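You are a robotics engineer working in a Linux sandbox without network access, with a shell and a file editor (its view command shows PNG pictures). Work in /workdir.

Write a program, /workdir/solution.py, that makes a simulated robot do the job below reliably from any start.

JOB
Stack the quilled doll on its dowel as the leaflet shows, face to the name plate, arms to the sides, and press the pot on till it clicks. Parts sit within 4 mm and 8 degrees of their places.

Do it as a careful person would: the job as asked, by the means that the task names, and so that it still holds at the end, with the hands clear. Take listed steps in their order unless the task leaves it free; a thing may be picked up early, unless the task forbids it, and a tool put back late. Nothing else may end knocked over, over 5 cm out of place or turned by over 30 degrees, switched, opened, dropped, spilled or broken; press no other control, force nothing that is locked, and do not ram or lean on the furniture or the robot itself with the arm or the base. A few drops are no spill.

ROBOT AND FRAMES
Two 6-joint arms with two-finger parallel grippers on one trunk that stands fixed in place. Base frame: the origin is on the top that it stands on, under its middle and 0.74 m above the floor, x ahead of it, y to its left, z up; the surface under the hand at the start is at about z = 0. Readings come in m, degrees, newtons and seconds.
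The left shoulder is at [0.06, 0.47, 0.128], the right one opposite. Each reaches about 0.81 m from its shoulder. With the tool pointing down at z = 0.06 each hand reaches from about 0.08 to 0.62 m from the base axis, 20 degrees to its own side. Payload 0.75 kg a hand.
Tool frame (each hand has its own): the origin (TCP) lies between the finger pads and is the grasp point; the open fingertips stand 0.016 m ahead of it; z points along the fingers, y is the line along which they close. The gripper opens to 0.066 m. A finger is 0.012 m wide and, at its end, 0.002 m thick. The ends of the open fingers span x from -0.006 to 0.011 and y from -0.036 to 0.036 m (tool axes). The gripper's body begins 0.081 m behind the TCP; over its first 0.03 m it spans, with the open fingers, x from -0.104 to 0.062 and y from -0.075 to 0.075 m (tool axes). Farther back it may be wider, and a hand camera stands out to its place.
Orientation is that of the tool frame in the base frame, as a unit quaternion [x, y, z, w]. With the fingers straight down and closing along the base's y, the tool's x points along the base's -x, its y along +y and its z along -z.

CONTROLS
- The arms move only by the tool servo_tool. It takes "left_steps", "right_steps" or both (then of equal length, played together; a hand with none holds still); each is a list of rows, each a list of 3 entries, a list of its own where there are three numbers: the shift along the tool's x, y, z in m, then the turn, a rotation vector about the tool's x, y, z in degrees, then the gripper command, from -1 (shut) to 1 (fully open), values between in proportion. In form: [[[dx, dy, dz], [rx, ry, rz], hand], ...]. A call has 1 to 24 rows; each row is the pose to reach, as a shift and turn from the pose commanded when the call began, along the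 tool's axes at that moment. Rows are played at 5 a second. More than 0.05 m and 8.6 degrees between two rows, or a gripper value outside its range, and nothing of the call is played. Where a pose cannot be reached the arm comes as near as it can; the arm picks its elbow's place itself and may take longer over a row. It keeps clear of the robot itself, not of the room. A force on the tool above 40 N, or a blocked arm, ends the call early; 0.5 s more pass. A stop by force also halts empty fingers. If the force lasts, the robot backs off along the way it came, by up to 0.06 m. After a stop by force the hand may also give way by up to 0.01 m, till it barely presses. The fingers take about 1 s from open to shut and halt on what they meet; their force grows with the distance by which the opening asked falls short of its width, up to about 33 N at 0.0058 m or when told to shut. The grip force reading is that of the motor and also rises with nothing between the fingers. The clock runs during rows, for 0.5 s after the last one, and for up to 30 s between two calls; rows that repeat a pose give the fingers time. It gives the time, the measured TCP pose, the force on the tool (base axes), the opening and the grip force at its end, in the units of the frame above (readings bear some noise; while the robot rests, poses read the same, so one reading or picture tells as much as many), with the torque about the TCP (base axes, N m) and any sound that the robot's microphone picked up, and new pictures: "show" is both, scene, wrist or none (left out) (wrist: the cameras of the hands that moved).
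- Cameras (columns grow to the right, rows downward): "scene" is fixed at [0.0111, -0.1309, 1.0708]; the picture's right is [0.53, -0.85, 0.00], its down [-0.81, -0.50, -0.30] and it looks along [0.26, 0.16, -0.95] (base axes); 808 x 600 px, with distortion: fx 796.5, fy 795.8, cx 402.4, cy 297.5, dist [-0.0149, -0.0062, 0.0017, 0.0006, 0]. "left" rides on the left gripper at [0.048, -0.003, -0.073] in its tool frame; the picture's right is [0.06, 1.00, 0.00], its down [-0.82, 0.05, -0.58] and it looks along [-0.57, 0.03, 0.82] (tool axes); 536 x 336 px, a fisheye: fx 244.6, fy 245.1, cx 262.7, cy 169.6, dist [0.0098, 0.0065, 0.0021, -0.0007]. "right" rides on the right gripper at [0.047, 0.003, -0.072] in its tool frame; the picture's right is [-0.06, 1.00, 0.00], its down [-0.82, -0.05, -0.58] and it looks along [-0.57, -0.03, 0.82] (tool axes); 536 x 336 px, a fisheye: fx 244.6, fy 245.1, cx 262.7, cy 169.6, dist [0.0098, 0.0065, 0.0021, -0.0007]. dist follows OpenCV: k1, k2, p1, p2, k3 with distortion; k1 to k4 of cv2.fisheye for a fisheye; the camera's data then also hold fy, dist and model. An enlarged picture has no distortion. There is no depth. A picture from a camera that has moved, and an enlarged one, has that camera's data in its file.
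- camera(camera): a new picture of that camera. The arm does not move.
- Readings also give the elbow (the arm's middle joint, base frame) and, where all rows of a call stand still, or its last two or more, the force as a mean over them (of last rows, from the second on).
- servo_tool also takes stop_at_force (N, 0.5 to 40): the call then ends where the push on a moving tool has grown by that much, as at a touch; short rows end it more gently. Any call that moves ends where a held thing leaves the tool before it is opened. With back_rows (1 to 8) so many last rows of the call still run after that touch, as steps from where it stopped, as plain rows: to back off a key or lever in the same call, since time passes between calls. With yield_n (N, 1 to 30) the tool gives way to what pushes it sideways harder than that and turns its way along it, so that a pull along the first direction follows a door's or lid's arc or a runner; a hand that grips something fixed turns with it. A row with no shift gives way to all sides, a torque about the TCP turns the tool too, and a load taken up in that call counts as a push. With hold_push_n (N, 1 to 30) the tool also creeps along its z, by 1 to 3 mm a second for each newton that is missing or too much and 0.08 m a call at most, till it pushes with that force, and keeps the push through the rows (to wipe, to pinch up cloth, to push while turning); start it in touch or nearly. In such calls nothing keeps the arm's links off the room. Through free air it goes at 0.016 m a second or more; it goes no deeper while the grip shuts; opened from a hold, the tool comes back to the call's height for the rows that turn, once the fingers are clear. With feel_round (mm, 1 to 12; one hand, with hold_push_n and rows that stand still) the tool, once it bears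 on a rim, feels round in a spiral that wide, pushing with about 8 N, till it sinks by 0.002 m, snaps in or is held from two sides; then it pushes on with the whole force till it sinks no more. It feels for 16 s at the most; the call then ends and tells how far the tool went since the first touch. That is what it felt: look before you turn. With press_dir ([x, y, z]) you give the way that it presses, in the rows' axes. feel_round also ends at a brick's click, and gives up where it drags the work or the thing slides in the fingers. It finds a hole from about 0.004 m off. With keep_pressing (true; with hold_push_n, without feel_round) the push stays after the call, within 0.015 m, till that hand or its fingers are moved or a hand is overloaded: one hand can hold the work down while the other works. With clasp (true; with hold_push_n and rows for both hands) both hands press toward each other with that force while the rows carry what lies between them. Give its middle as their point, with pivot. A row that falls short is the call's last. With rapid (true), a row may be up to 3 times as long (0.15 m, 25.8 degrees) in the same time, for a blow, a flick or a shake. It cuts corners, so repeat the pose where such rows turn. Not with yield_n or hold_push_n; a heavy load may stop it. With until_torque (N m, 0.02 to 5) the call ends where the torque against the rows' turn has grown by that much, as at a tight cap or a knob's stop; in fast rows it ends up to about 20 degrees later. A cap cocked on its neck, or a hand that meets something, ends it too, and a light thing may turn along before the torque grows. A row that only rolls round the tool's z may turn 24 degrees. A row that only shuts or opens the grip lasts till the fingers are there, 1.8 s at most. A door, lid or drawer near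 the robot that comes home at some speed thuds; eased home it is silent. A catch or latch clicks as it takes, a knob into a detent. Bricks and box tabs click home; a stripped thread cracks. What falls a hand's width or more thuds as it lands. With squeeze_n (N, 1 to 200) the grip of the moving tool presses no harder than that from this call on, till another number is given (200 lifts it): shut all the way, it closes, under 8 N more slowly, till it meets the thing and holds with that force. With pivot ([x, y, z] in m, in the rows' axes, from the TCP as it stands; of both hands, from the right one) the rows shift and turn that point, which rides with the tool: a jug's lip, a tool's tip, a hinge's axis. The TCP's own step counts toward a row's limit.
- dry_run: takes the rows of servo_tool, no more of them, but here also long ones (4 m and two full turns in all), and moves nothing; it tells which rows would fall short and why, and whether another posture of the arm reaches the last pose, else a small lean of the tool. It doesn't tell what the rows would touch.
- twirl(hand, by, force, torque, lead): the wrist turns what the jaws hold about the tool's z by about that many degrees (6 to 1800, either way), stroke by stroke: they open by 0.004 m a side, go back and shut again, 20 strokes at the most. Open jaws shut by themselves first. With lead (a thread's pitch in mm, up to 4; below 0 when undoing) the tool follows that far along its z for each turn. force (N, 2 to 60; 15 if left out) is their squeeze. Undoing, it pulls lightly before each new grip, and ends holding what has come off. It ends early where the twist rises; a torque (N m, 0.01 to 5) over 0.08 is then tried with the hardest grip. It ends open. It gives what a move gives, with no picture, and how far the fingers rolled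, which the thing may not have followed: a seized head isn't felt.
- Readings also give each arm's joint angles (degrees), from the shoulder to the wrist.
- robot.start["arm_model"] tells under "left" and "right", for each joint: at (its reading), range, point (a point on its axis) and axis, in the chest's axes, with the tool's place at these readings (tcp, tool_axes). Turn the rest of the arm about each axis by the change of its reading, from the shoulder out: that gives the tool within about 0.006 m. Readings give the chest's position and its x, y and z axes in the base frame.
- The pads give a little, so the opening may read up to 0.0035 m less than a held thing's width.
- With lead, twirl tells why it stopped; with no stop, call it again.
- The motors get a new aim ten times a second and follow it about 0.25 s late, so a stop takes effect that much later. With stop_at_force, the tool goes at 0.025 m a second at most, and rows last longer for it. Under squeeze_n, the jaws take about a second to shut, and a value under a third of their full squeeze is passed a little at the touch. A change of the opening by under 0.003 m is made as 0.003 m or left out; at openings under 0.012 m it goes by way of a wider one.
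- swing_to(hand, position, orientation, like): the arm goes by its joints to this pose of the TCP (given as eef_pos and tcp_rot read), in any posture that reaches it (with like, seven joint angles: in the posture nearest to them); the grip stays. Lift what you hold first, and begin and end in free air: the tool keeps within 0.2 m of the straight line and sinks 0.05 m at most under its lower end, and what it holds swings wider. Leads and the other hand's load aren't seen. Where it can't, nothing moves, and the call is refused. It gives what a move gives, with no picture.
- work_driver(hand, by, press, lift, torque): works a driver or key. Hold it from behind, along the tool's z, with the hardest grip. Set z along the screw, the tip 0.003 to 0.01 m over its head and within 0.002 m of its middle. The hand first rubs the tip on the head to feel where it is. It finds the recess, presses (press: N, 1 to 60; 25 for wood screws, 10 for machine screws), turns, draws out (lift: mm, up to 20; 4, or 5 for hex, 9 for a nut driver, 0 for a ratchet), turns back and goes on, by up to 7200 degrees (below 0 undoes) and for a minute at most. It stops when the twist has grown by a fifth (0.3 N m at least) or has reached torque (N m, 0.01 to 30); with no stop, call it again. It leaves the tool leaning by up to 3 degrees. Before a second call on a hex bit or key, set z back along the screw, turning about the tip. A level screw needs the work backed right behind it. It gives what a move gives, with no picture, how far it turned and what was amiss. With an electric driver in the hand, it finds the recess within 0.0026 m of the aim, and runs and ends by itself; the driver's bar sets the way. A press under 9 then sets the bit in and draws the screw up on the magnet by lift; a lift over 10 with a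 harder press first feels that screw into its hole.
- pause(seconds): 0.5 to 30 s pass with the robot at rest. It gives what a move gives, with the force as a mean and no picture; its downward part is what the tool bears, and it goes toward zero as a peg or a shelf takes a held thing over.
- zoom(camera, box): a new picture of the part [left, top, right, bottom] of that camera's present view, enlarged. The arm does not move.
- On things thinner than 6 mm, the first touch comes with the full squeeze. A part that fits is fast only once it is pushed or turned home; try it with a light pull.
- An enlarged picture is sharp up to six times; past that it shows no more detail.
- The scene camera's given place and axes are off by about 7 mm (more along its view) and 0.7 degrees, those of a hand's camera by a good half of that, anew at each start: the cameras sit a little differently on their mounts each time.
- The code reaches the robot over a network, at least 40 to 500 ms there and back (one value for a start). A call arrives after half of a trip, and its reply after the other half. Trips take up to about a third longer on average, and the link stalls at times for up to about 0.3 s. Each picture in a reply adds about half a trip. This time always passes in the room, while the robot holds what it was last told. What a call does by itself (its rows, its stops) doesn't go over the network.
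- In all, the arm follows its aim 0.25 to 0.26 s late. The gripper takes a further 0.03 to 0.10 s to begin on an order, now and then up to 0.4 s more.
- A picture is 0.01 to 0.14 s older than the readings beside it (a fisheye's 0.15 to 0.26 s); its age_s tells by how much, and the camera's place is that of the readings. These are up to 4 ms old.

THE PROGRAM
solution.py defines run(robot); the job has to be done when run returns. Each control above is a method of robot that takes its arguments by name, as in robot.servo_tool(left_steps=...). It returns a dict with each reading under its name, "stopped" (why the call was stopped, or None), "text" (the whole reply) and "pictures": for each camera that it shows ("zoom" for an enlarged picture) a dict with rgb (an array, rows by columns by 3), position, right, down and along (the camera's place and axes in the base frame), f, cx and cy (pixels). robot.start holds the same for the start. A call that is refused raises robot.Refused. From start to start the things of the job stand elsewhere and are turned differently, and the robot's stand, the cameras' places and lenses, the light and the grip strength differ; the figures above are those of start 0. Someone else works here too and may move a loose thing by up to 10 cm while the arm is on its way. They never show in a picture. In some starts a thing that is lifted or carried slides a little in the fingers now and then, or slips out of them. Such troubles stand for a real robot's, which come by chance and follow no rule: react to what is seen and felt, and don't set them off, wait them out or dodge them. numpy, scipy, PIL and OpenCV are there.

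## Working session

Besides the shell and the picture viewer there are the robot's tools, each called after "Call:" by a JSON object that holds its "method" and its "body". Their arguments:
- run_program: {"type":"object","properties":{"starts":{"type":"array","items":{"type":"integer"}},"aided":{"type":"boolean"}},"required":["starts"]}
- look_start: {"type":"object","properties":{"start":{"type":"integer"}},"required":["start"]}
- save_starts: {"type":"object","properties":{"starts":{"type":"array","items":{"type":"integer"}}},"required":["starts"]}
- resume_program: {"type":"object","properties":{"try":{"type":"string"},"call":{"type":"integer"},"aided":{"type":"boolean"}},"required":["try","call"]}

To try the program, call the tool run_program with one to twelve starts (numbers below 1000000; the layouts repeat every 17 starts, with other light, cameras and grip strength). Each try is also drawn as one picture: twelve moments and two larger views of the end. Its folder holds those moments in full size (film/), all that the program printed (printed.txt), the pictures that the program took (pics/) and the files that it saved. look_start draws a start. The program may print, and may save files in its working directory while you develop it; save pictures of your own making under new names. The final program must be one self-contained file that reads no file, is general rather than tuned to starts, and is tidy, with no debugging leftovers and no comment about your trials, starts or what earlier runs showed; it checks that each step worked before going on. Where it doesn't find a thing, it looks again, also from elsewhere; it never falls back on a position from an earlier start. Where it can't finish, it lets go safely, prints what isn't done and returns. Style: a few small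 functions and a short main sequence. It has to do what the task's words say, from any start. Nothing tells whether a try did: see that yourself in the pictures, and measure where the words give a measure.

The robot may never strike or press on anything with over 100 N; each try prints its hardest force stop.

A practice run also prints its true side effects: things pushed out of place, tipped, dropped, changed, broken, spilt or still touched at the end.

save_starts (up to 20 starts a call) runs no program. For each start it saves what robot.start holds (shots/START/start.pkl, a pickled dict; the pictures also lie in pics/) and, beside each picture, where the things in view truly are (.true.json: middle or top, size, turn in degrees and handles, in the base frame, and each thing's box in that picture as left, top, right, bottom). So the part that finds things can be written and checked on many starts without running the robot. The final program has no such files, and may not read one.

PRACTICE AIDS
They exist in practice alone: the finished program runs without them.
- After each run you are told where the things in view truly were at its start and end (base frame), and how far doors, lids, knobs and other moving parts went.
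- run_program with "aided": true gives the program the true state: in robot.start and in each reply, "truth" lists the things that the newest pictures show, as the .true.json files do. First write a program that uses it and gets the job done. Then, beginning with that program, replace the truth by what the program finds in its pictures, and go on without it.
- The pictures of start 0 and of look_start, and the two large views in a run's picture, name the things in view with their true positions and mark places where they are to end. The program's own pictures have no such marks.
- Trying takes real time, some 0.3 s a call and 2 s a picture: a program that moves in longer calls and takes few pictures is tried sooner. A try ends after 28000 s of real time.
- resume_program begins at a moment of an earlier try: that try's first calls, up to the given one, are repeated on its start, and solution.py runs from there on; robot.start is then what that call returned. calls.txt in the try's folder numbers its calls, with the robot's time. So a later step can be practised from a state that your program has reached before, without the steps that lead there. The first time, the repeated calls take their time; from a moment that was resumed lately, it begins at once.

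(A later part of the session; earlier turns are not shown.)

View /workdir/v/a.png

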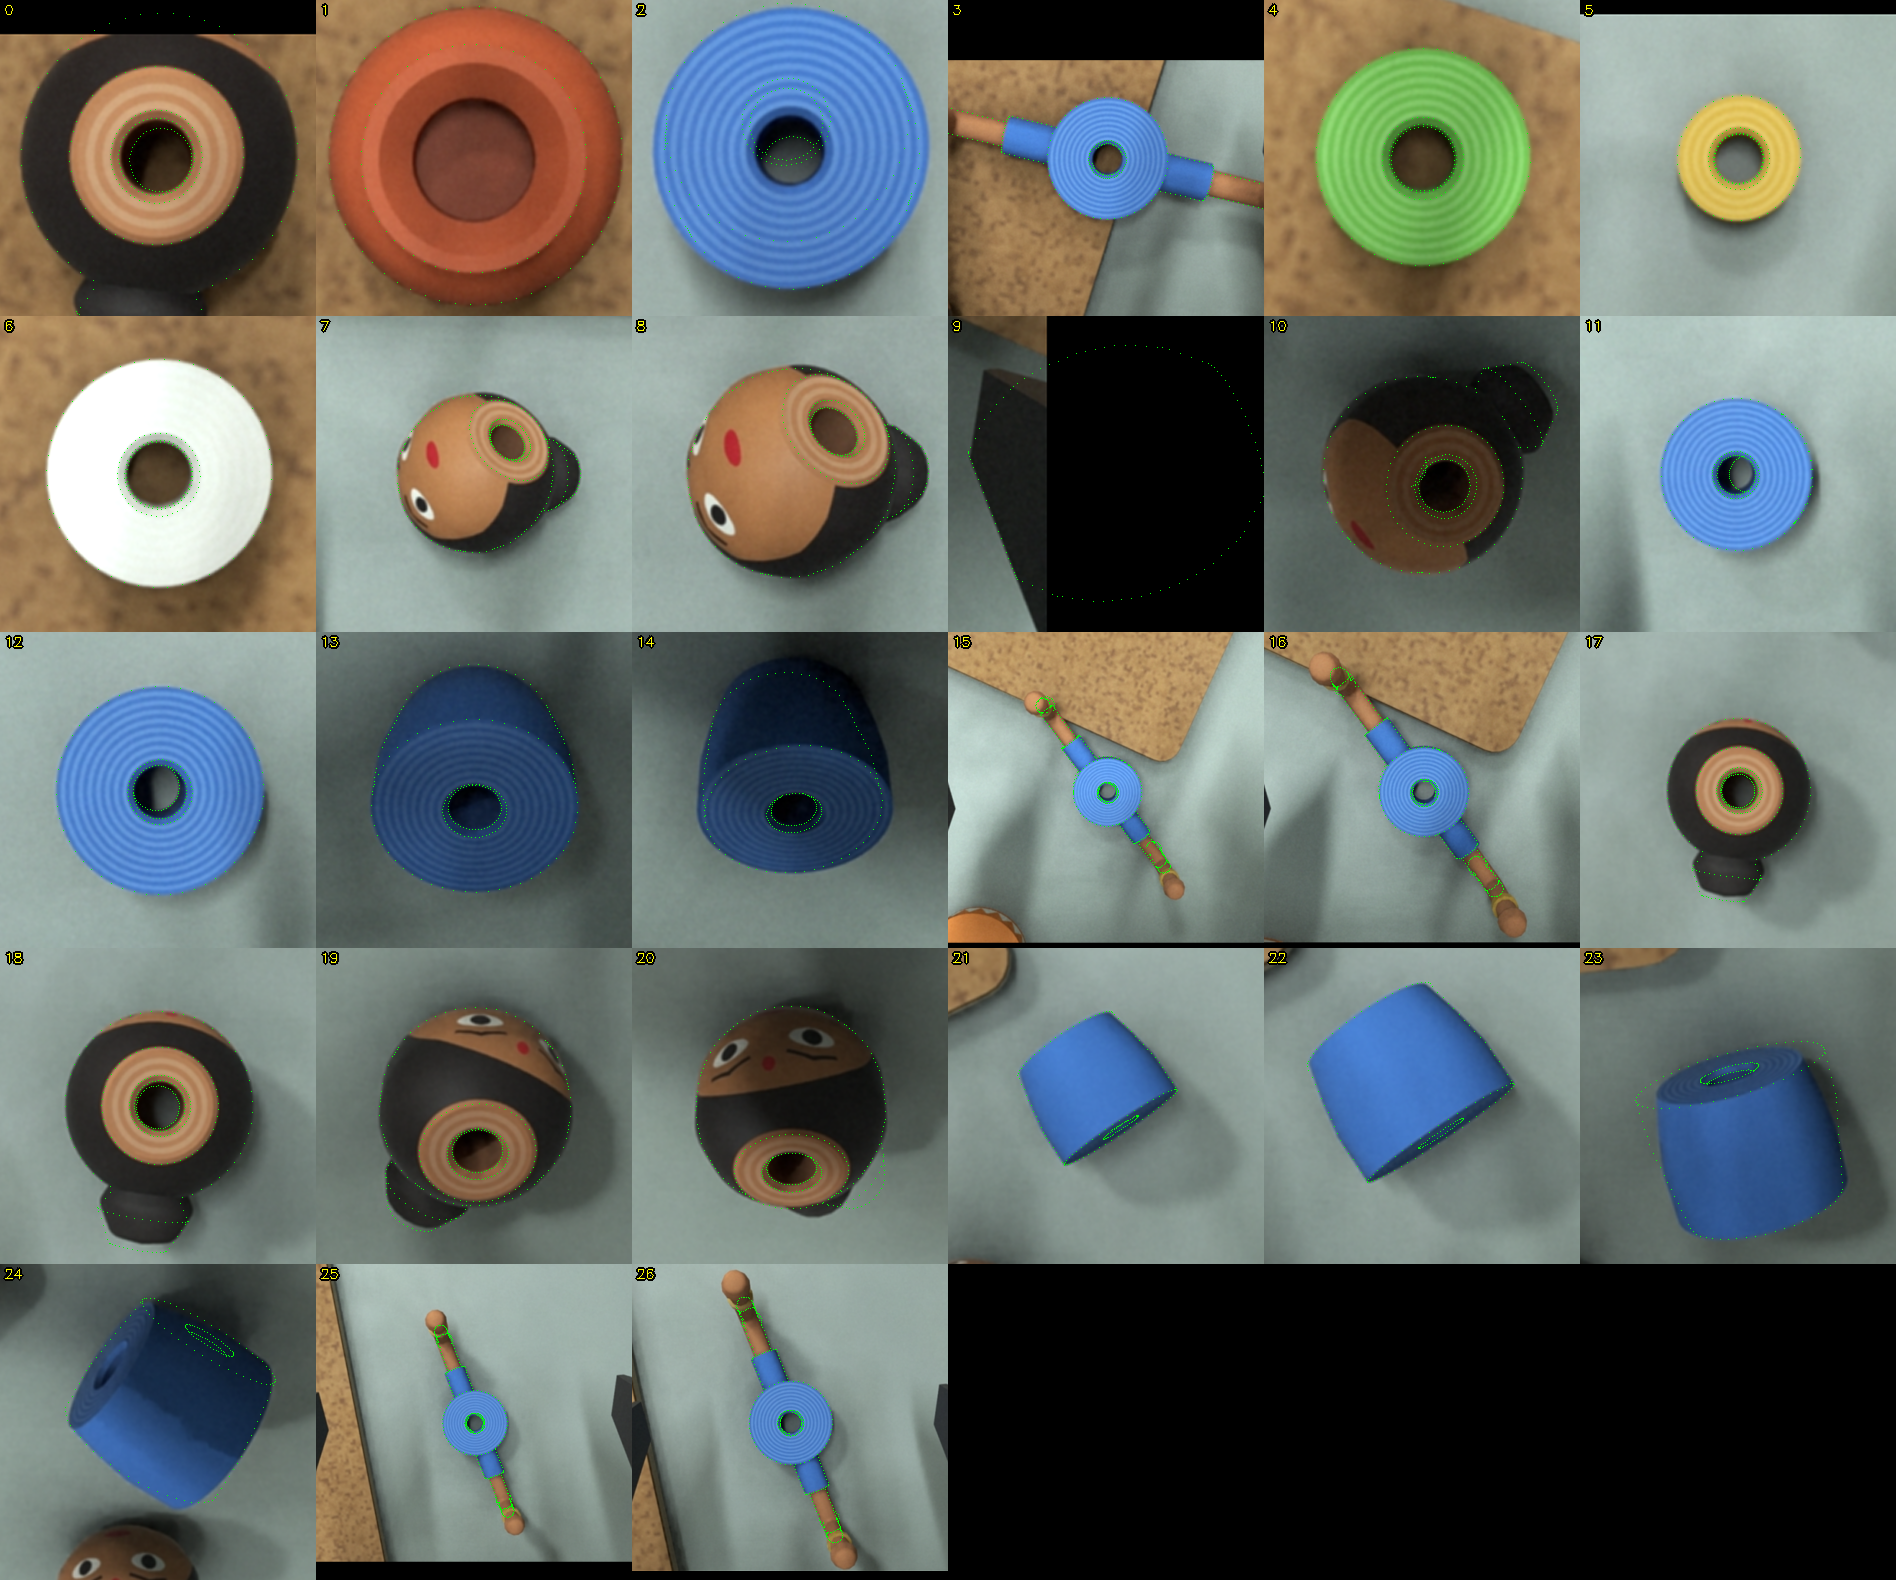

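```bash
cd /workdir && ls -la . src dev runs v | head -100
```

```text
.:
total 52
drwxr-xr-x  9 agent agent 4096 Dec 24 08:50 .
drwxr-xr-x 22 root  root  4096 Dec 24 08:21 ..
drwxr-xr-x  2 agent agent 4096 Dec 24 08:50 dev
-rw-r--r--  1 agent agent  838 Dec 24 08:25 mont.py
drwxr-xr-x  2 agent agent 4096 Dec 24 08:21 pics
drwxr-xr-x 10 agent agent 4096 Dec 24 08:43 runs
drwxr-xr-x 19 agent agent 4096 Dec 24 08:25 shots
-rw-r--r--  1 agent agent 4774 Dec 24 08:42 solution.py
drwxr-xr-x  2 agent agent 4096 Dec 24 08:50 src
drwxr-xr-x  3 agent agent 4096 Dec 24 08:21 start0
drwxr-xr-x  2 agent agent 4096 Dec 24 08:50 v

dev:
total 60
drwxr-xr-x 2 agent agent 4096 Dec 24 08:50 .
drwxr-xr-x 9 agent agent 4096 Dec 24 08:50 ..
-rw-r--r-- 1 agent agent 3667 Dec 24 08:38 an3.py
-rw-r--r-- 1 agent agent 2048 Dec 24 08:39 an4.py
-rw-r--r-- 1 agent agent 3271 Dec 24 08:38 an5.py
-rw-r--r-- 1 agent agent 1876 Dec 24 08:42 an6.py
-rw-r--r-- 1 agent agent 1149 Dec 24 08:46 an7.py
-rw-r--r-- 1 agent agent  908 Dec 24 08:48 an8.py
-rw-r--r-- 1 agent agent 2665 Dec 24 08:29 base.py
-rw-r--r-- 1 agent agent 1312 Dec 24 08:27 e1.py
-rw-r--r-- 1 agent agent 1052 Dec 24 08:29 e2.py
-rw-r--r-- 1 agent agent 1030 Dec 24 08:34 e3.py
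-rw-r--r-- 1 agent agent 2109 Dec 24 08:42 e4.py
-rw-r--r-- 1 agent agent 1099 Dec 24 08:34 fit0.py
-rw-r--r-- 1 agent agent 2052 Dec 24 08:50 t1.py

runs:
total 40
drwxr-xr-x 10 agent agent 4096 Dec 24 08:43 .
drwxr-xr-x  9 agent agent 4096 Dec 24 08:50 ..
drwxr-xr-x  3 agent agent 4096 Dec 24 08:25 002_start1
drwxr-xr-x  4 agent agent 4096 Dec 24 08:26 003_start2
drwxr-xr-x  4 agent agent 4096 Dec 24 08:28 004_start5
drwxr-xr-x  4 agent agent 4096 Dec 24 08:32 005_start13
drwxr-xr-x  4 agent agent 4096 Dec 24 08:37 006_start13
drwxr-xr-x  4 agent agent 4096 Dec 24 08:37 006_start7
drwxr-xr-x  4 agent agent 4096 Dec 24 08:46 007_start0
drwxr-xr-x  4 agent agent 4096 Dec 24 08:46 007_start14

src:
total 32
drwxr-xr-x 2 agent agent  4096 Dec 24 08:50 .
drwxr-xr-x 9 agent agent  4096 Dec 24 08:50 ..
-rw-r--r-- 1 agent agent  2316 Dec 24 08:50 a_geom.py
-rw-r--r-- 1 agent agent  8124 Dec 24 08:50 b_models.py
-rw-r--r-- 1 agent agent 10703 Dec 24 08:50 c_vision.py

v:
total 29396
drwxr-xr-x 2 agent agent     4096 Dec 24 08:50 .
drwxr-xr-x 9 agent agent     4096 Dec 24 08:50 ..
-rw-r--r-- 1 agent agent  2824195 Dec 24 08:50 a.png
-rw-r--r-- 1 agent agent   407280 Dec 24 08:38 an3.pkl
-rw-r--r-- 1 agent agent  1348492 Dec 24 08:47 b.png
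-rw-r--r-- 1 agent agent   523089 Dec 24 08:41 ba.pkl
-rw-r--r-- 1 agent agent 23286294 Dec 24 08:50 fits.pkl
-rw-r--r-- 1 agent agent  1690561 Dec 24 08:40 tr.pkl
```

```bash
cd /workdir && cat src/a_geom.py src/b_models.py
```

```text
"""Stack the quilled doll on its dowel and press the pot on.

The hand cameras first calibrate both arms on the cork boards and map the table. Each part is
then found by fitting its shape to enlarged pictures, gripped, measured again in the fingers,
guided down the dowel and checked on its seat. Poses are 4 x 4 matrices; lengths are in metres.
"""
from itertools import combinations

import cv2
import numpy as np
from scipy.optimize import least_squares
from scipy.spatial import cKDTree
from scipy.spatial.transform import Rotation

MM = 0.001
UP = np.array([0.0, 0.0, 1.0])


class Setback(Exception):
    """A step did not work and may be tried again."""


# ---------------------------------------------------------------- geometry

def unit(v):
    return v / np.maximum(np.linalg.norm(v, axis=-1, keepdims=True), 1e-12)


def shift(p):
    """Pure translation(s)."""
    p = np.asarray(p, float)
    T = np.tile(np.eye(4), p.shape[:-1] + (1, 1))
    T[..., :3, 3] = p
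    return T


def spin(rotvec):
    """Pure rotation(s) by a rotation vector in radians."""
    T = shift(np.zeros(np.shape(rotvec)))
    R = Rotation.from_rotvec(np.reshape(rotvec, (-1, 3))).as_matrix()
    T[..., :3, :3] = R.reshape(T.shape[:-2] + (3, 3))
    return T


def turn(axis, degrees):
    return spin(np.multiply.outer(np.radians(degrees), np.eye(3)["xyz".index(axis)]))


def inverse(T):
    return np.linalg.inv(T)


def origin(T):
    return T[..., :3, 3]


def moved_to(T, p):
    return shift(p - origin(T)) @ T


def rotate(T, vectors):
    return vectors @ np.swapaxes(T[..., :3, :3], -1, -2)


def transform(T, points):
    return rotate(T, points) + T[..., None, :3, 3]


def rotvec_of(T):
    R = Rotation.from_matrix(T[..., :3, :3].reshape(-1, 3, 3))
    return R.as_rotvec().reshape(T.shape[:-2] + (3,))


def angle_of(T):
    return np.degrees(np.linalg.norm(rotvec_of(T), axis=-1))


def tilt_of(T):
    return np.degrees(np.arccos(np.clip(T[..., 2, 2], -1, 1)))


def yaw_of(T):
    return np.degrees(np.arctan2(-T[..., 0, 1], T[..., 1, 1]))


def wrap(degrees, period=360):
    return (degrees + period / 2) % period - period / 2


def grid(*axes):
    """All combinations of the given values, one to a row."""
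    return np.stack(np.meshgrid(*axes, indexing="ij"), -1).reshape(-1, len(axes)).astype(float)


# ---------------------------------------------------------------- shapes of the things

class Lathe:
    """A turned solid, given by (radius, height) pairs in mm, with or without a dowel hole."""

    def __init__(self, profile, colour, bored=False, frame=np.eye(4)):
        self.outer, self.colour, self.frame = np.array(profile) * MM, colour, frame
        low, high = profile[0][1], profile[-1][1]
        bore = [(4.2, low), (3.5, low + 0.8), (3.5, high - 0.8), (4.2, high)]
        self.inner = np.array(bore if bored else [(0, low), (0, high)]) * MM
        self.corners = np.vstack([self.outer, self.inner[::-1]])
        self.sides = np.roll(self.corners, -1, 0) - self.corners
        self.normals = unit(self.sides[:, ::-1] * [1, -1])

    @staticmethod
    def swept(rz, angle):
        return np.stack([rz[:, 0] * np.cos(angle), rz[:, 0] * np.sin(angle), rz[:, 1]], -1)

    def contains(self, points):
        x, y, z = transform(inverse(self.frame), points).T
        outer = np.interp(z, self.outer[:, 1], self.outer[:, 0], left=0, right=0)
        inner = np.interp(z, self.inner[:, 1], self.inner[:, 0])
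        return (np.hypot(x, y) < outer - 0.02 * MM) & (np.hypot(x, y) > inner + 0.02 * MM)

    def rims(self, eye):
        """Points and tangents of the circles that show as edges."""
        angle = np.linspace(0, 2 * np.pi, int(20 + 2500 * self.outer[:, 0].max()), endpoint=False)
        outward = eye[0] * np.cos(angle) + eye[1] * np.sin(angle)
        facing = (self.normals[:, :1] * (outward - self.corners[:, :1])
                  + self.normals[:, 1:] * (eye[2] - self.corners[:, 1:])) > 0
        sharp = (self.normals * np.roll(self.normals, 1, 0)).sum(1) < 0.77
        shows = (facing != np.roll(facing, 1, 0)) | (facing & sharp[:, None])
        i, k = np.nonzero(shows & (self.corners[:, :1] > 0))
        return self.swept(self.corners[i], angle[k]), np.c_[-np.sin(angle[k]), np.cos(angle[k]), 0 * k]

    def flanks(self, eye):
        """Points and tangents of the straight lines where the surface curves out of sight."""
        i, rz = self.along_sides(len(self.outer) - 1, 1.2 * MM)
        normal = self.normals[i]
        cosine = (rz[:, 0] - normal[:, 1] * (eye[2] - rz[:, 1]) / normal[:, 0]) / (np.hypot(*eye[:2]) + 1e-9)
        seen = np.repeat(np.nonzero(abs(cosine) < 1)[0], 2)
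        angle = np.arctan2(eye[1], eye[0]) + np.arccos(cosine[seen]) * (-1) ** np.arange(len(seen))
        return self.swept(rz[seen], angle), self.swept(unit(self.sides[i[seen]]), angle)

    def along_sides(self, count, spacing):
        steps = np.ceil(np.linalg.norm(self.sides[:count], axis=1) / spacing).astype(int)
        i = np.repeat(np.arange(count), steps)
        share = np.concatenate([(np.arange(n) + 0.5) / n for n in steps])
        return i, self.corners[i] + self.sides[i] * share[:, None]

    def outline(self, eye):
        eye = transform(inverse(self.frame), eye)[0]
        points, tangents = map(np.vstack, zip(self.rims(eye), self.flanks(eye)))
        return transform(self.frame, points), rotate(self.frame, tangents)

    def surface(self, spacing):
        """Evenly spread points and normals of the outside."""
        i, rz = self.along_sides(len(self.corners), spacing / 8)
        outside = (i < len(self.outer)) | (i == len(self.corners) - 1)
        area = np.cumsum(2 * np.pi * rz[:, 0] * spacing / 8 * outside)
        k = np.searchsorted(area, np.arange(spacing ** 2 / 2, area[-1], spacing ** 2))
        angle = np.arange(len(k)) * np.pi * (3 - 5 ** 0.5)
        return (transform(self.frame, self.swept(rz[k], angle)),
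                rotate(self.frame, self.swept(self.normals[i[k]], angle)))


class Part:
    """A part of the doll: z runs up its hole, x to its front, the origin is where it is gripped.

    `period` is the turn after which it looks the same (0 if round); `two_sided` parts have no top.
    """

    def __init__(self, name, lathes, period=0, two_sided=False):
        self.name, self.lathes, self.period, self.two_sided = name, lathes, period, two_sided
        self.colour, body = lathes[0].colour, lathes[0].outer
        self.radius, self.below, self.above = body[:, 0].max(), -body[0, 1], body[-1, 1]
        self.spacing = MM + self.radius / 12
        surfaces = [lathe.surface(self.spacing) for lathe in lathes]
        points, normals = map(np.vstack, zip(*surfaces))
        paint = np.repeat([lathe.colour for lathe in lathes], [len(s[0]) for s in surfaces])
        bare = ~self.contains(points + 0.1 * MM * normals)
        self.points, self.normals, self.paint = points[bare], normals[bare], paint[bare]

    def contains(self, points):
        return np.any([lathe.contains(points) for lathe in self.lathes], axis=0)

    def outline(self, eye):
        """Points and tangents of the edges that are seen from `eye`."""
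        points, tangents = map(np.vstack, zip(*(lathe.outline(eye) for lathe in self.lathes)))
        rays = points + np.geomspace(0.3 * MM, 40 * MM, 14)[:, None, None] * unit(eye - points)
        seen = ~self.contains(rays.reshape(-1, 3)).reshape(len(rays), -1).any(0)
        return points[seen], tangents[seen]


def coil(name, colour, diameter, height=10):
    profile = [(diameter / 2, -height / 2), (diameter / 2, height / 2)]
    return Part(name, [Lathe(profile, colour, True)], two_sided=True)


def pair_of_arms():
    across = turn("x", 90)
    forearm = [(2.7, 0), (2.7, 23.5), (3.8, 25.5), (2.9, 29.5), (1.8, 30.5)]
    return Part("pair of arms", [
        Lathe([(13.5, -4.5), (13.5, 4.5)], "blue", True),
        Lathe([(4.3, -24), (4.3, 24)], "blue", frame=across),
        Lathe([(2.8, -39), (2.8, 39)], "skin", frame=across),
        Lathe(forearm, "skin", frame=shift([0, 41 * MM, 0])),
        Lathe(forearm, "skin", frame=shift([0, -41 * MM, 0]))], period=180)


def doll_head():
    half = [(14, 2), (13.2, 5.8), (11.2, 9.6), (8, 13)]
    skull = Lathe([(r, -z) for r, z in half[::-1]] + half, "hair", True)
    bun = Lathe([(4.5, 12.5), (7, 16.5), (4.5, 21.5)], "hair", frame=turn("y", -90))
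    head = Part("head", [skull, bun], period=360)
    x, y, z = head.points.T
    head.paint[(abs(z) > 12.9 * MM) | ((x > 0.47 * abs(y)) & (z < 5.5 * MM))] = "skin"
    return head


BODICE = Part("bodice", [Lathe([(11.5, -15), (13.5, -2), (13.5, 5)], "blue", True)])
ARMS, HEAD = pair_of_arms(), doll_head()
POT = Part("pot", [Lathe([(9, -12.5), (13.5, -8.5), (15.5, -3.5), (15.5, 3.5), (12.5, 9.5),
                          (7.5, 12.5), (7.5, 15), (10.5, 18.5)], "clay")])
LEAFLET_ORDER = [
    coil("red skirt coil", "red", 56), coil("yellow skirt coil", "yellow", 51),
    coil("teal skirt coil", "teal", 46), coil("orange skirt coil", "orange", 41),
    coil("purple skirt coil", "purple", 36), coil("pink skirt coil", "pink", 31),
    coil("belt", "green", 22), BODICE, ARMS, coil("necklace", "gold", 17, 9), HEAD,
    coil("head pad", "white", 23, 9), POT]

BASE_HALF, BASE_TOP, DOWEL_TOP = 48 * MM, 22 * MM, 179 * MM


def seat_height(part):
    """Height of the part's origin in the finished doll."""
    under = LEAFLET_ORDER[:LEAFLET_ORDER.index(part)]
    return BASE_TOP + sum(p.below + p.above for p in under) + part.below


class Stand:
    """The stand, with the dowel bare from a given height up; x points to the name plate."""

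    def __init__(self, bare_from):
        top = DOWEL_TOP / MM
        self.dowel = Part("dowel", [Lathe([(3, max(bare_from / MM, 120)), (3, top - 3), (1.4, top)], "wood")])

    def outline(self, eye):
        """The dowel's edges and, on each side, whichever edge of the base stands out farthest."""
        edges = [self.dowel.outline(eye)]
        ledges = np.array([(BASE_HALF - 0.2 * MM, BASE_TOP - 0.8 * MM), (50 * MM, 7.5 * MM), (50 * MM, 0.5 * MM)])
        for side in turn("z", [0, 90, 180, 270]):
            x, z = max(ledges, key=lambda ledge: (ledge[0] - eye @ side[:3, 0]) / (eye[2] - ledge[1]))
            points = transform(side, grid([x], np.linspace(-0.9 * x, 0.9 * x, 30), [z]))
            edges.append((points, np.tile(side[:3, 1], (len(points), 1))))
        return tuple(map(np.vstack, zip(*edges)))
```

```bash
cd /workdir && cat src/c_vision.py && cat dev/base.py
```

```text
# ---------------------------------------------------------------- vision

TABLE_RGB = np.array([0.56, 0.62, 0.59])  # pictures are balanced so that the table has this colour
COLOURS = {  # hue, its tolerance, least and most saturation
    "red": (1, 8, 0.42, 1), "yellow": (59, 8, 0.4, 1), "teal": (165, 14, 0.34, 1),
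    "orange": (28, 9, 0.58, 1), "purple": (271, 20, 0.24, 1), "pink": (324, 22, 0.14, 0.6),
    "green": (103, 18, 0.32, 1), "blue": (215, 14, 0.34, 1), "gold": (46, 7, 0.38, 1),
    "clay": (15, 7, 0.54, 1), "skin": (26, 12, 0.3, 1), "cork": (33, 7, 0.36, 0.58),
    "wood": (12, 16, 0.1, 0.53)}
FINGER = np.array([(-3.6, 0, 16), (6.2, 0, 16), (-3.6, 2, 16), (6.2, 2, 16),
                   (-21, 3, -40), (29, 3, -40), (-21, 28, -40), (29, 28, -40)]) * MM


def colour_map(rgb, colour, size):
    """How surely, from 0 to 1, each pixel has that colour; `size` is the thing's width in pixels."""
    hue, saturation, value = cv2.split(cv2.cvtColor(rgb, cv2.COLOR_RGB2HSV))
    if colour in COLOURS:
        middle, tolerance, least, most = COLOURS[colour]
        margins = [(tolerance - abs(wrap(hue - middle))) / 3, (saturation - least) / 0.06,
                   (most + 0.03 - saturation) / 0.06, (value - 0.14) / 0.04]
    elif colour == "hair":
        margins = [(0.52 - value / surroundings(value, size)) / 0.1, (0.4 - saturation) / 0.1]
    else:
        margins = [(value / surroundings(value, size) - 1.15) / 0.1, (0.16 - saturation) / 0.06,
                   (rgb[..., 0] / (rgb[..., 1] + 1e-6) - 0.93) / 0.02]
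    return np.clip(0.5 + np.min(margins, axis=0), 0, 1).astype(np.float32)


def surroundings(value, size):
    """Median brightness around each pixel."""
    small = cv2.resize(np.uint8(np.clip(value * 160, 1, 255)), None, fx=8 / size, fy=8 / size,
                       interpolation=cv2.INTER_AREA)
    return cv2.resize(cv2.medianBlur(small, 17), value.shape[::-1]) / np.float32(160)


def sample(image, uv, outside=np.nan):
    u, v = np.float32(uv[..., 0]), np.float32(uv[..., 1])
    return cv2.remap(image, u, v, cv2.INTER_LINEAR, borderMode=cv2.BORDER_CONSTANT, borderValue=(outside,) * 4)


def camera_pose(picture):
    T = shift(picture["position"])
    T[:3, :3] = np.column_stack([picture["right"], picture["down"], picture["along"]])
    return shift(origin(T)) @ spin(rotvec_of(T))


def table_colour(pictures):
    pixels = np.vstack([picture["rgb"][::4, ::4].reshape(-1, 3) for picture in pictures]).astype(float)
    pale = pixels[(pixels.max(1) < 1.35 * pixels.min(1)) & (pixels[:, 1] > 0.6 * np.median(pixels[:, 1]))]
    return np.median(pale, axis=0)


class View:
    """An undistorted picture with its camera's pose."""

    def __init__(self, picture, pose, gain):
        self.rgb = cv2.GaussianBlur(np.float32(picture["rgb"] * gain), (0, 0), 0.8)
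        self.pose, self.eye = pose, origin(pose)
        self.f, self.centre = picture["f"], np.array([picture["cx"], picture["cy"]])
        self.clear = np.ones(self.rgb.shape[:2], np.float32)

    def project(self, points):
        local = (points - self.eye) @ self.pose[:3, :3]
        return self.centre + self.f * local[..., :2] / np.maximum(local[..., 2:], MM)

    def rays(self, uv):
        return unit(rotate(self.pose, np.insert((uv - self.centre) / self.f, 2, 1, axis=-1)))

    def pixels_per_metre(self, point):
        return self.f / max((point - self.eye) @ self.pose[:3, 2], 0.02)

    def hide(self, points):
        """Disregard what lies behind the hull of these points."""
        hull = cv2.convexHull(np.int32(self.project(points)))
        cv2.fillConvexPoly(self.clear, hull, 0)
        cv2.polylines(self.clear, [hull], True, 0, int(3 + self.f / 100))


def edge_offsets(view, uv, normals, reach):
    """How far along each normal the likeliest edge lies; its contrast; whether it is in sight."""
    steps = np.arange(-reach - 2, reach + 3.0)
    line = uv[:, None] + normals[:, None] * steps[:, None]
    shades = np.sqrt(sample(view.rgb, line, 0))
    slope = np.linalg.norm(shades[:, 2:] - shades[:, :-2], axis=2)
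    before, here, after = slope[:, :-2], slope[:, 1:-1], slope[:, 2:]
    clear = sample(view.clear, line, 0) > 0.99
    peaks = here * (here >= before) * (here >= after) * clear[:, :-4] * clear[:, 4:]
    best = np.arange(len(uv)), np.argmax(peaks * np.exp(-(steps[2:-2] / reach) ** 2), axis=1)
    finer = 0.5 * (before - after)[best] / np.minimum((before - 2 * here + after)[best], -1e-9)
    return best[1] - reach + np.clip(finer, -1, 1), peaks[best], clear[:, reach + 2]


def fit_edges(view, shape, pose, reaches, expected=None, firmness=(1, 1, 1, 3, 3, 3)):
    """Move a pose till the shape's outline lies on the picture's edges: (pose, share that fits).

    `firmness` ties it to the expected pose, in pixels for each metre and radian of departure.
    """
    expected, tie = pose if expected is None else expected, np.square(firmness, dtype=float)
    for reach in reaches:
        points, tangents = shape.outline(origin(inverse(pose) @ view.pose))
        points = transform(pose, points)
        uv = view.project(points)
        normals = unit(view.project(points + 1e-5 * rotate(pose, tangents)) - uv)[:, ::-1] * [1, -1]
        offset, contrast, seen = edge_offsets(view, uv, normals, reach)
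        slopes = np.stack([((view.project(points + 1e-6 * e) - uv) * normals).sum(1) for e in np.eye(3)], 1) / 1e-6
        J = np.c_[slopes, np.cross(points - origin(pose), slopes)]
        back = np.r_[origin(expected) - origin(pose), rotvec_of(expected @ inverse(pose))]
        step = np.zeros(6)
        for spread in np.linspace(reach, 0.3 * reach, 4):
            weight = np.minimum(contrast / 0.04, 1) ** 2 * seen / (1 + ((offset - J @ step) / spread) ** 2) ** 2
            step = np.linalg.solve(J.T * weight @ J + np.diag(tie), J.T @ (weight * offset) + tie * back)
        pose = moved_to(spin(step[3:]) @ pose, origin(pose) + step[:3])
    fits = np.minimum(contrast / 0.025, 1) ** 2 * np.exp(-((offset - J @ step) / 1.3) ** 2)
    return pose, fits[seen].sum() / max(seen.sum(), 0.3 * len(seen))


class Patch:
    """The patch of a part's colour nearest to where the part is expected in a view."""

    def __init__(self, view, part, near):
        self.view, self.part, self.distance = view, part, np.linalg.norm(near - view.eye)
        size = 2 * part.radius * view.pixels_per_metre(near)
        sure = {colour: colour_map(view.rgb, colour, size) for colour in set(part.paint)}
        mask = np.uint8(cv2.GaussianBlur(sure[part.colour] * view.clear, (0, 0), size / 50) > 0.5)
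        _, labels, stats, centres = cv2.connectedComponentsWithStats(mask)
        sized = [i for i in range(1, len(stats)) if 0.15 < stats[i, 4] / size ** 2 < 2.2]
        if not sized:
            raise Setback(f"the {part.name} is not in view")
        best = min(sized, key=lambda i: np.linalg.norm(centres[i] - view.project(near)))
        self.centre, self.area = centres[best], stats[best, 4]
        self.reward = {colour: np.minimum(2 * sure[colour] - 1, 1 if colour == part.colour else 0.1) * view.clear
                       for colour in sure}

    def cover(self, poses):
        """Pixels of the part's surface points in each pose, and the area that each one covers."""
        points = transform(poses, self.part.points)
        sight = self.view.eye - points
        depth = -sight @ self.view.pose[:3, 2]
        facing = np.maximum((rotate(poses, self.part.normals) * sight).sum(-1), 0)
        return self.view.project(points), facing * (self.part.spacing * self.view.f) ** 2 / depth ** 3

    def centred(self, turns):
        """Poses with these rotations in which the part lies over the patch."""
        poses = moved_to(turns, self.view.eye + self.distance * self.view.rays(self.centre))
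        uv, area = self.cover(poses)
        area = area * (self.part.paint == self.part.colour) + 1e-9
        middle = (uv * area[..., None]).sum(1) / area.sum(1)[:, None]
        return moved_to(turns, self.view.eye + self.distance * self.view.rays(2 * self.centre - middle))

    def match(self, poses):
        """About 1 for a pose that explains the patch exactly."""
        uv, area = self.cover(poses)
        painted = {colour: self.part.paint == colour for colour in self.reward}
        return sum((sample(self.reward[colour], uv[:, k], 0) * area[:, k]).sum(1)
                   for colour, k in painted.items()) / self.area

    def polish(self, pose):
        noise = np.random.default_rng(0)
        for scale in np.geomspace(1, 0.25, 6):
            moves = rotate(self.view.pose, noise.normal(size=(80, 3)) * [0.6 * MM, 0.6 * MM, 4 * MM] * scale)
            tries = moved_to(spin(noise.normal(size=(80, 3)) * 0.1 * scale) @ pose, origin(pose) + moves)
            best = tries[np.argsort(-self.match(tries))[:8]]
            pose = moved_to(spin(rotvec_of(best @ inverse(pose)).mean(0)) @ pose, origin(best).mean(0))
        return pose


def difference(part, a, b):
    """Degrees between two poses of a part, leaving out the turns that make no difference."""
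    between = inverse(a) @ b
    tilt = abs(wrap(tilt_of(between), 180)) if part.two_sided else tilt_of(between)
    return np.maximum(tilt, abs(wrap(yaw_of(between), part.period))) if part.period else tilt


def likeliest_poses(patch, count):
    """The best of all ways that the part could lie, no two of them alike."""
    poses = patch.centred(spin(Rotation.random(2500 if patch.part.period else 400, 0).as_rotvec()))
    poses, chosen = poses[np.argsort(-patch.match(poses))], []
    while len(chosen) < count:
        chosen.append(poses[0])
        poses = poses[difference(patch.part, poses[0], poses) > 20]
    return chosen


def locate(view, part, guess):
    """The pose of a part that lies near the guess, however it is turned."""
    patch, found = Patch(view, part, origin(guess)), []
    starts = [patch.centred(guess[None])[0]] + [patch.polish(T) for T in likeliest_poses(patch, 5)]
    for start in starts:
        pose, share = fit_edges(view, part, start, (10, 7), firmness=(1, 1, 1, 60, 60, 60))
        pose, share = fit_edges(view, part, pose, (5, 4, 3, 3, 2, 2))
        match = patch.match(pose[None])[0]
        found.append((share + match - min(difference(part, guess, pose), 20) / 500, share, match, pose))
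    _, share, match, pose = max(found, key=lambda entry: entry[0])
    if share < 0.4 or match < 0.55:
        raise Setback(f"what is in view does not look like the {part.name}")
    if part.two_sided and pose[:3, 2] @ guess[:3, 2] < 0:
        pose = pose @ turn("x", 180)
    off = yaw_of(inverse(pose) @ guess)
    return pose @ turn("z", off - wrap(off, part.period) if part.period else off)


import numpy as np, cv2, json, time, pickle, os
from scipy.spatial.transform import Rotation as Rot
np.set_printoptions(precision=4,suppress=True,linewidth=160)
def tool_R(heading, tilt):
    """heading: azimuth of tool x; tilt: camera side raised"""
    h,t=np.radians([heading,tilt]); u=np.array([np.cos(h),np.sin(h),0]); Z=np.array([0,0,1.])
    x=np.cos(t)*u+np.sin(t)*Z; z=np.sin(t)*u-np.cos(t)*Z
    return np.column_stack([x,np.cross(z,x),z])
class Arm:
    def __init__(s,robot,side):
        s.robot,s.side=robot,side; s.read(robot.start); s.grip=1.0
    def read(s,r):
        s.last=r; s.p=np.array(r[s.side+'_eef_pos']); s.R=Rot.from_quat(r[s.side+'_tcp_rot']).as_matrix()
        s.f=np.array(r[s.side+'_wrist_force']); s.w=r[s.side+'_width']; s.q=np.array(r[s.side+'_joint angles']); return r
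    def rows(s,rows,**kw):
        return s.read(s.robot.servo_tool(**{s.side+'_steps':rows},**kw))
    def by(s,d,dR=None,step=0.04,hold=0,**kw):
        dl=s.R.T@np.array(d,float); rv=np.zeros(3) if dR is None else Rot.from_matrix(dR).as_rotvec(degrees=True)
        n=int(min(24-hold,max(1,np.ceil(max(np.linalg.norm(dl)/step,np.linalg.norm(rv)/8)))))
        return s.rows([[(dl*min(k,n)/n).tolist(),(rv*min(k,n)/n).tolist(),s.grip] for k in range(1,n+1+hold)],**kw)
    def go(s,p,R=None,**kw):
        return s.by(np.array(p)-s.p,None if R is None else s.R.T@R,**kw)
    def setgrip(s,g,n=1,**kw):
        s.grip=g; return s.rows([[[0,0,0],[0,0,0],g]]*n,**kw)
LOG=[]
def keep(tag,r):
    LOG.append((tag,r)); return r
def dump(): pickle.dump(LOG,open('log.pkl','wb'))
def things(r):
    t=r['truth']; t=t if isinstance(t,list) else t['things']
    return {(x['name']+(str(int(round(x['size'][0]*1000))) if x['name']=='skirt coil' else '')):x for x in t}
SH={'left':np.array([0.06,0.47,0.128]),'right':np.array([0.06,-0.47,0.128])}
GP=np.array([0.002,0,0.011])
def log(*a):
    with open('log.txt','a') as f: print(*a,file=f)
def heading_of(R): return np.degrees(np.arctan2(R[0,1],-R[1,1]))
def travel(A,p,h0,h1,t0,t1):
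    p0=A.p.copy(); n=int(max(abs(h1-h0)/40,abs(t1-t0)/30,0))+1
    for k in range(1,n+1):
        R=tool_R(h0+(h1-h0)*k/n,t0+(t1-t0)*k/n); A.go(p0+(np.array(p)-p0)*k/n,R)
def put(A,g,R,n=2,**kw):
    for i in range(n): A.go(np.array(g)-R@GP,R,**kw)
def zoom(A,tag,z,c=(268,168)):
    w,h=268/z,168/z
    r=A.robot.zoom(camera=A.side,box=[int(c[0]-w),int(c[1]-h),int(c[0]+w),int(c[1]+h)]); r['state']={k:v for k,v in A.last.items() if k not in('pictures','truth')}; return keep(tag,r)
def snap(A,tag):
    r=A.robot.camera(camera=A.side); r['state']={k:v for k,v in A.last.items() if k not in('pictures','truth')}; return keep(tag,r)
```

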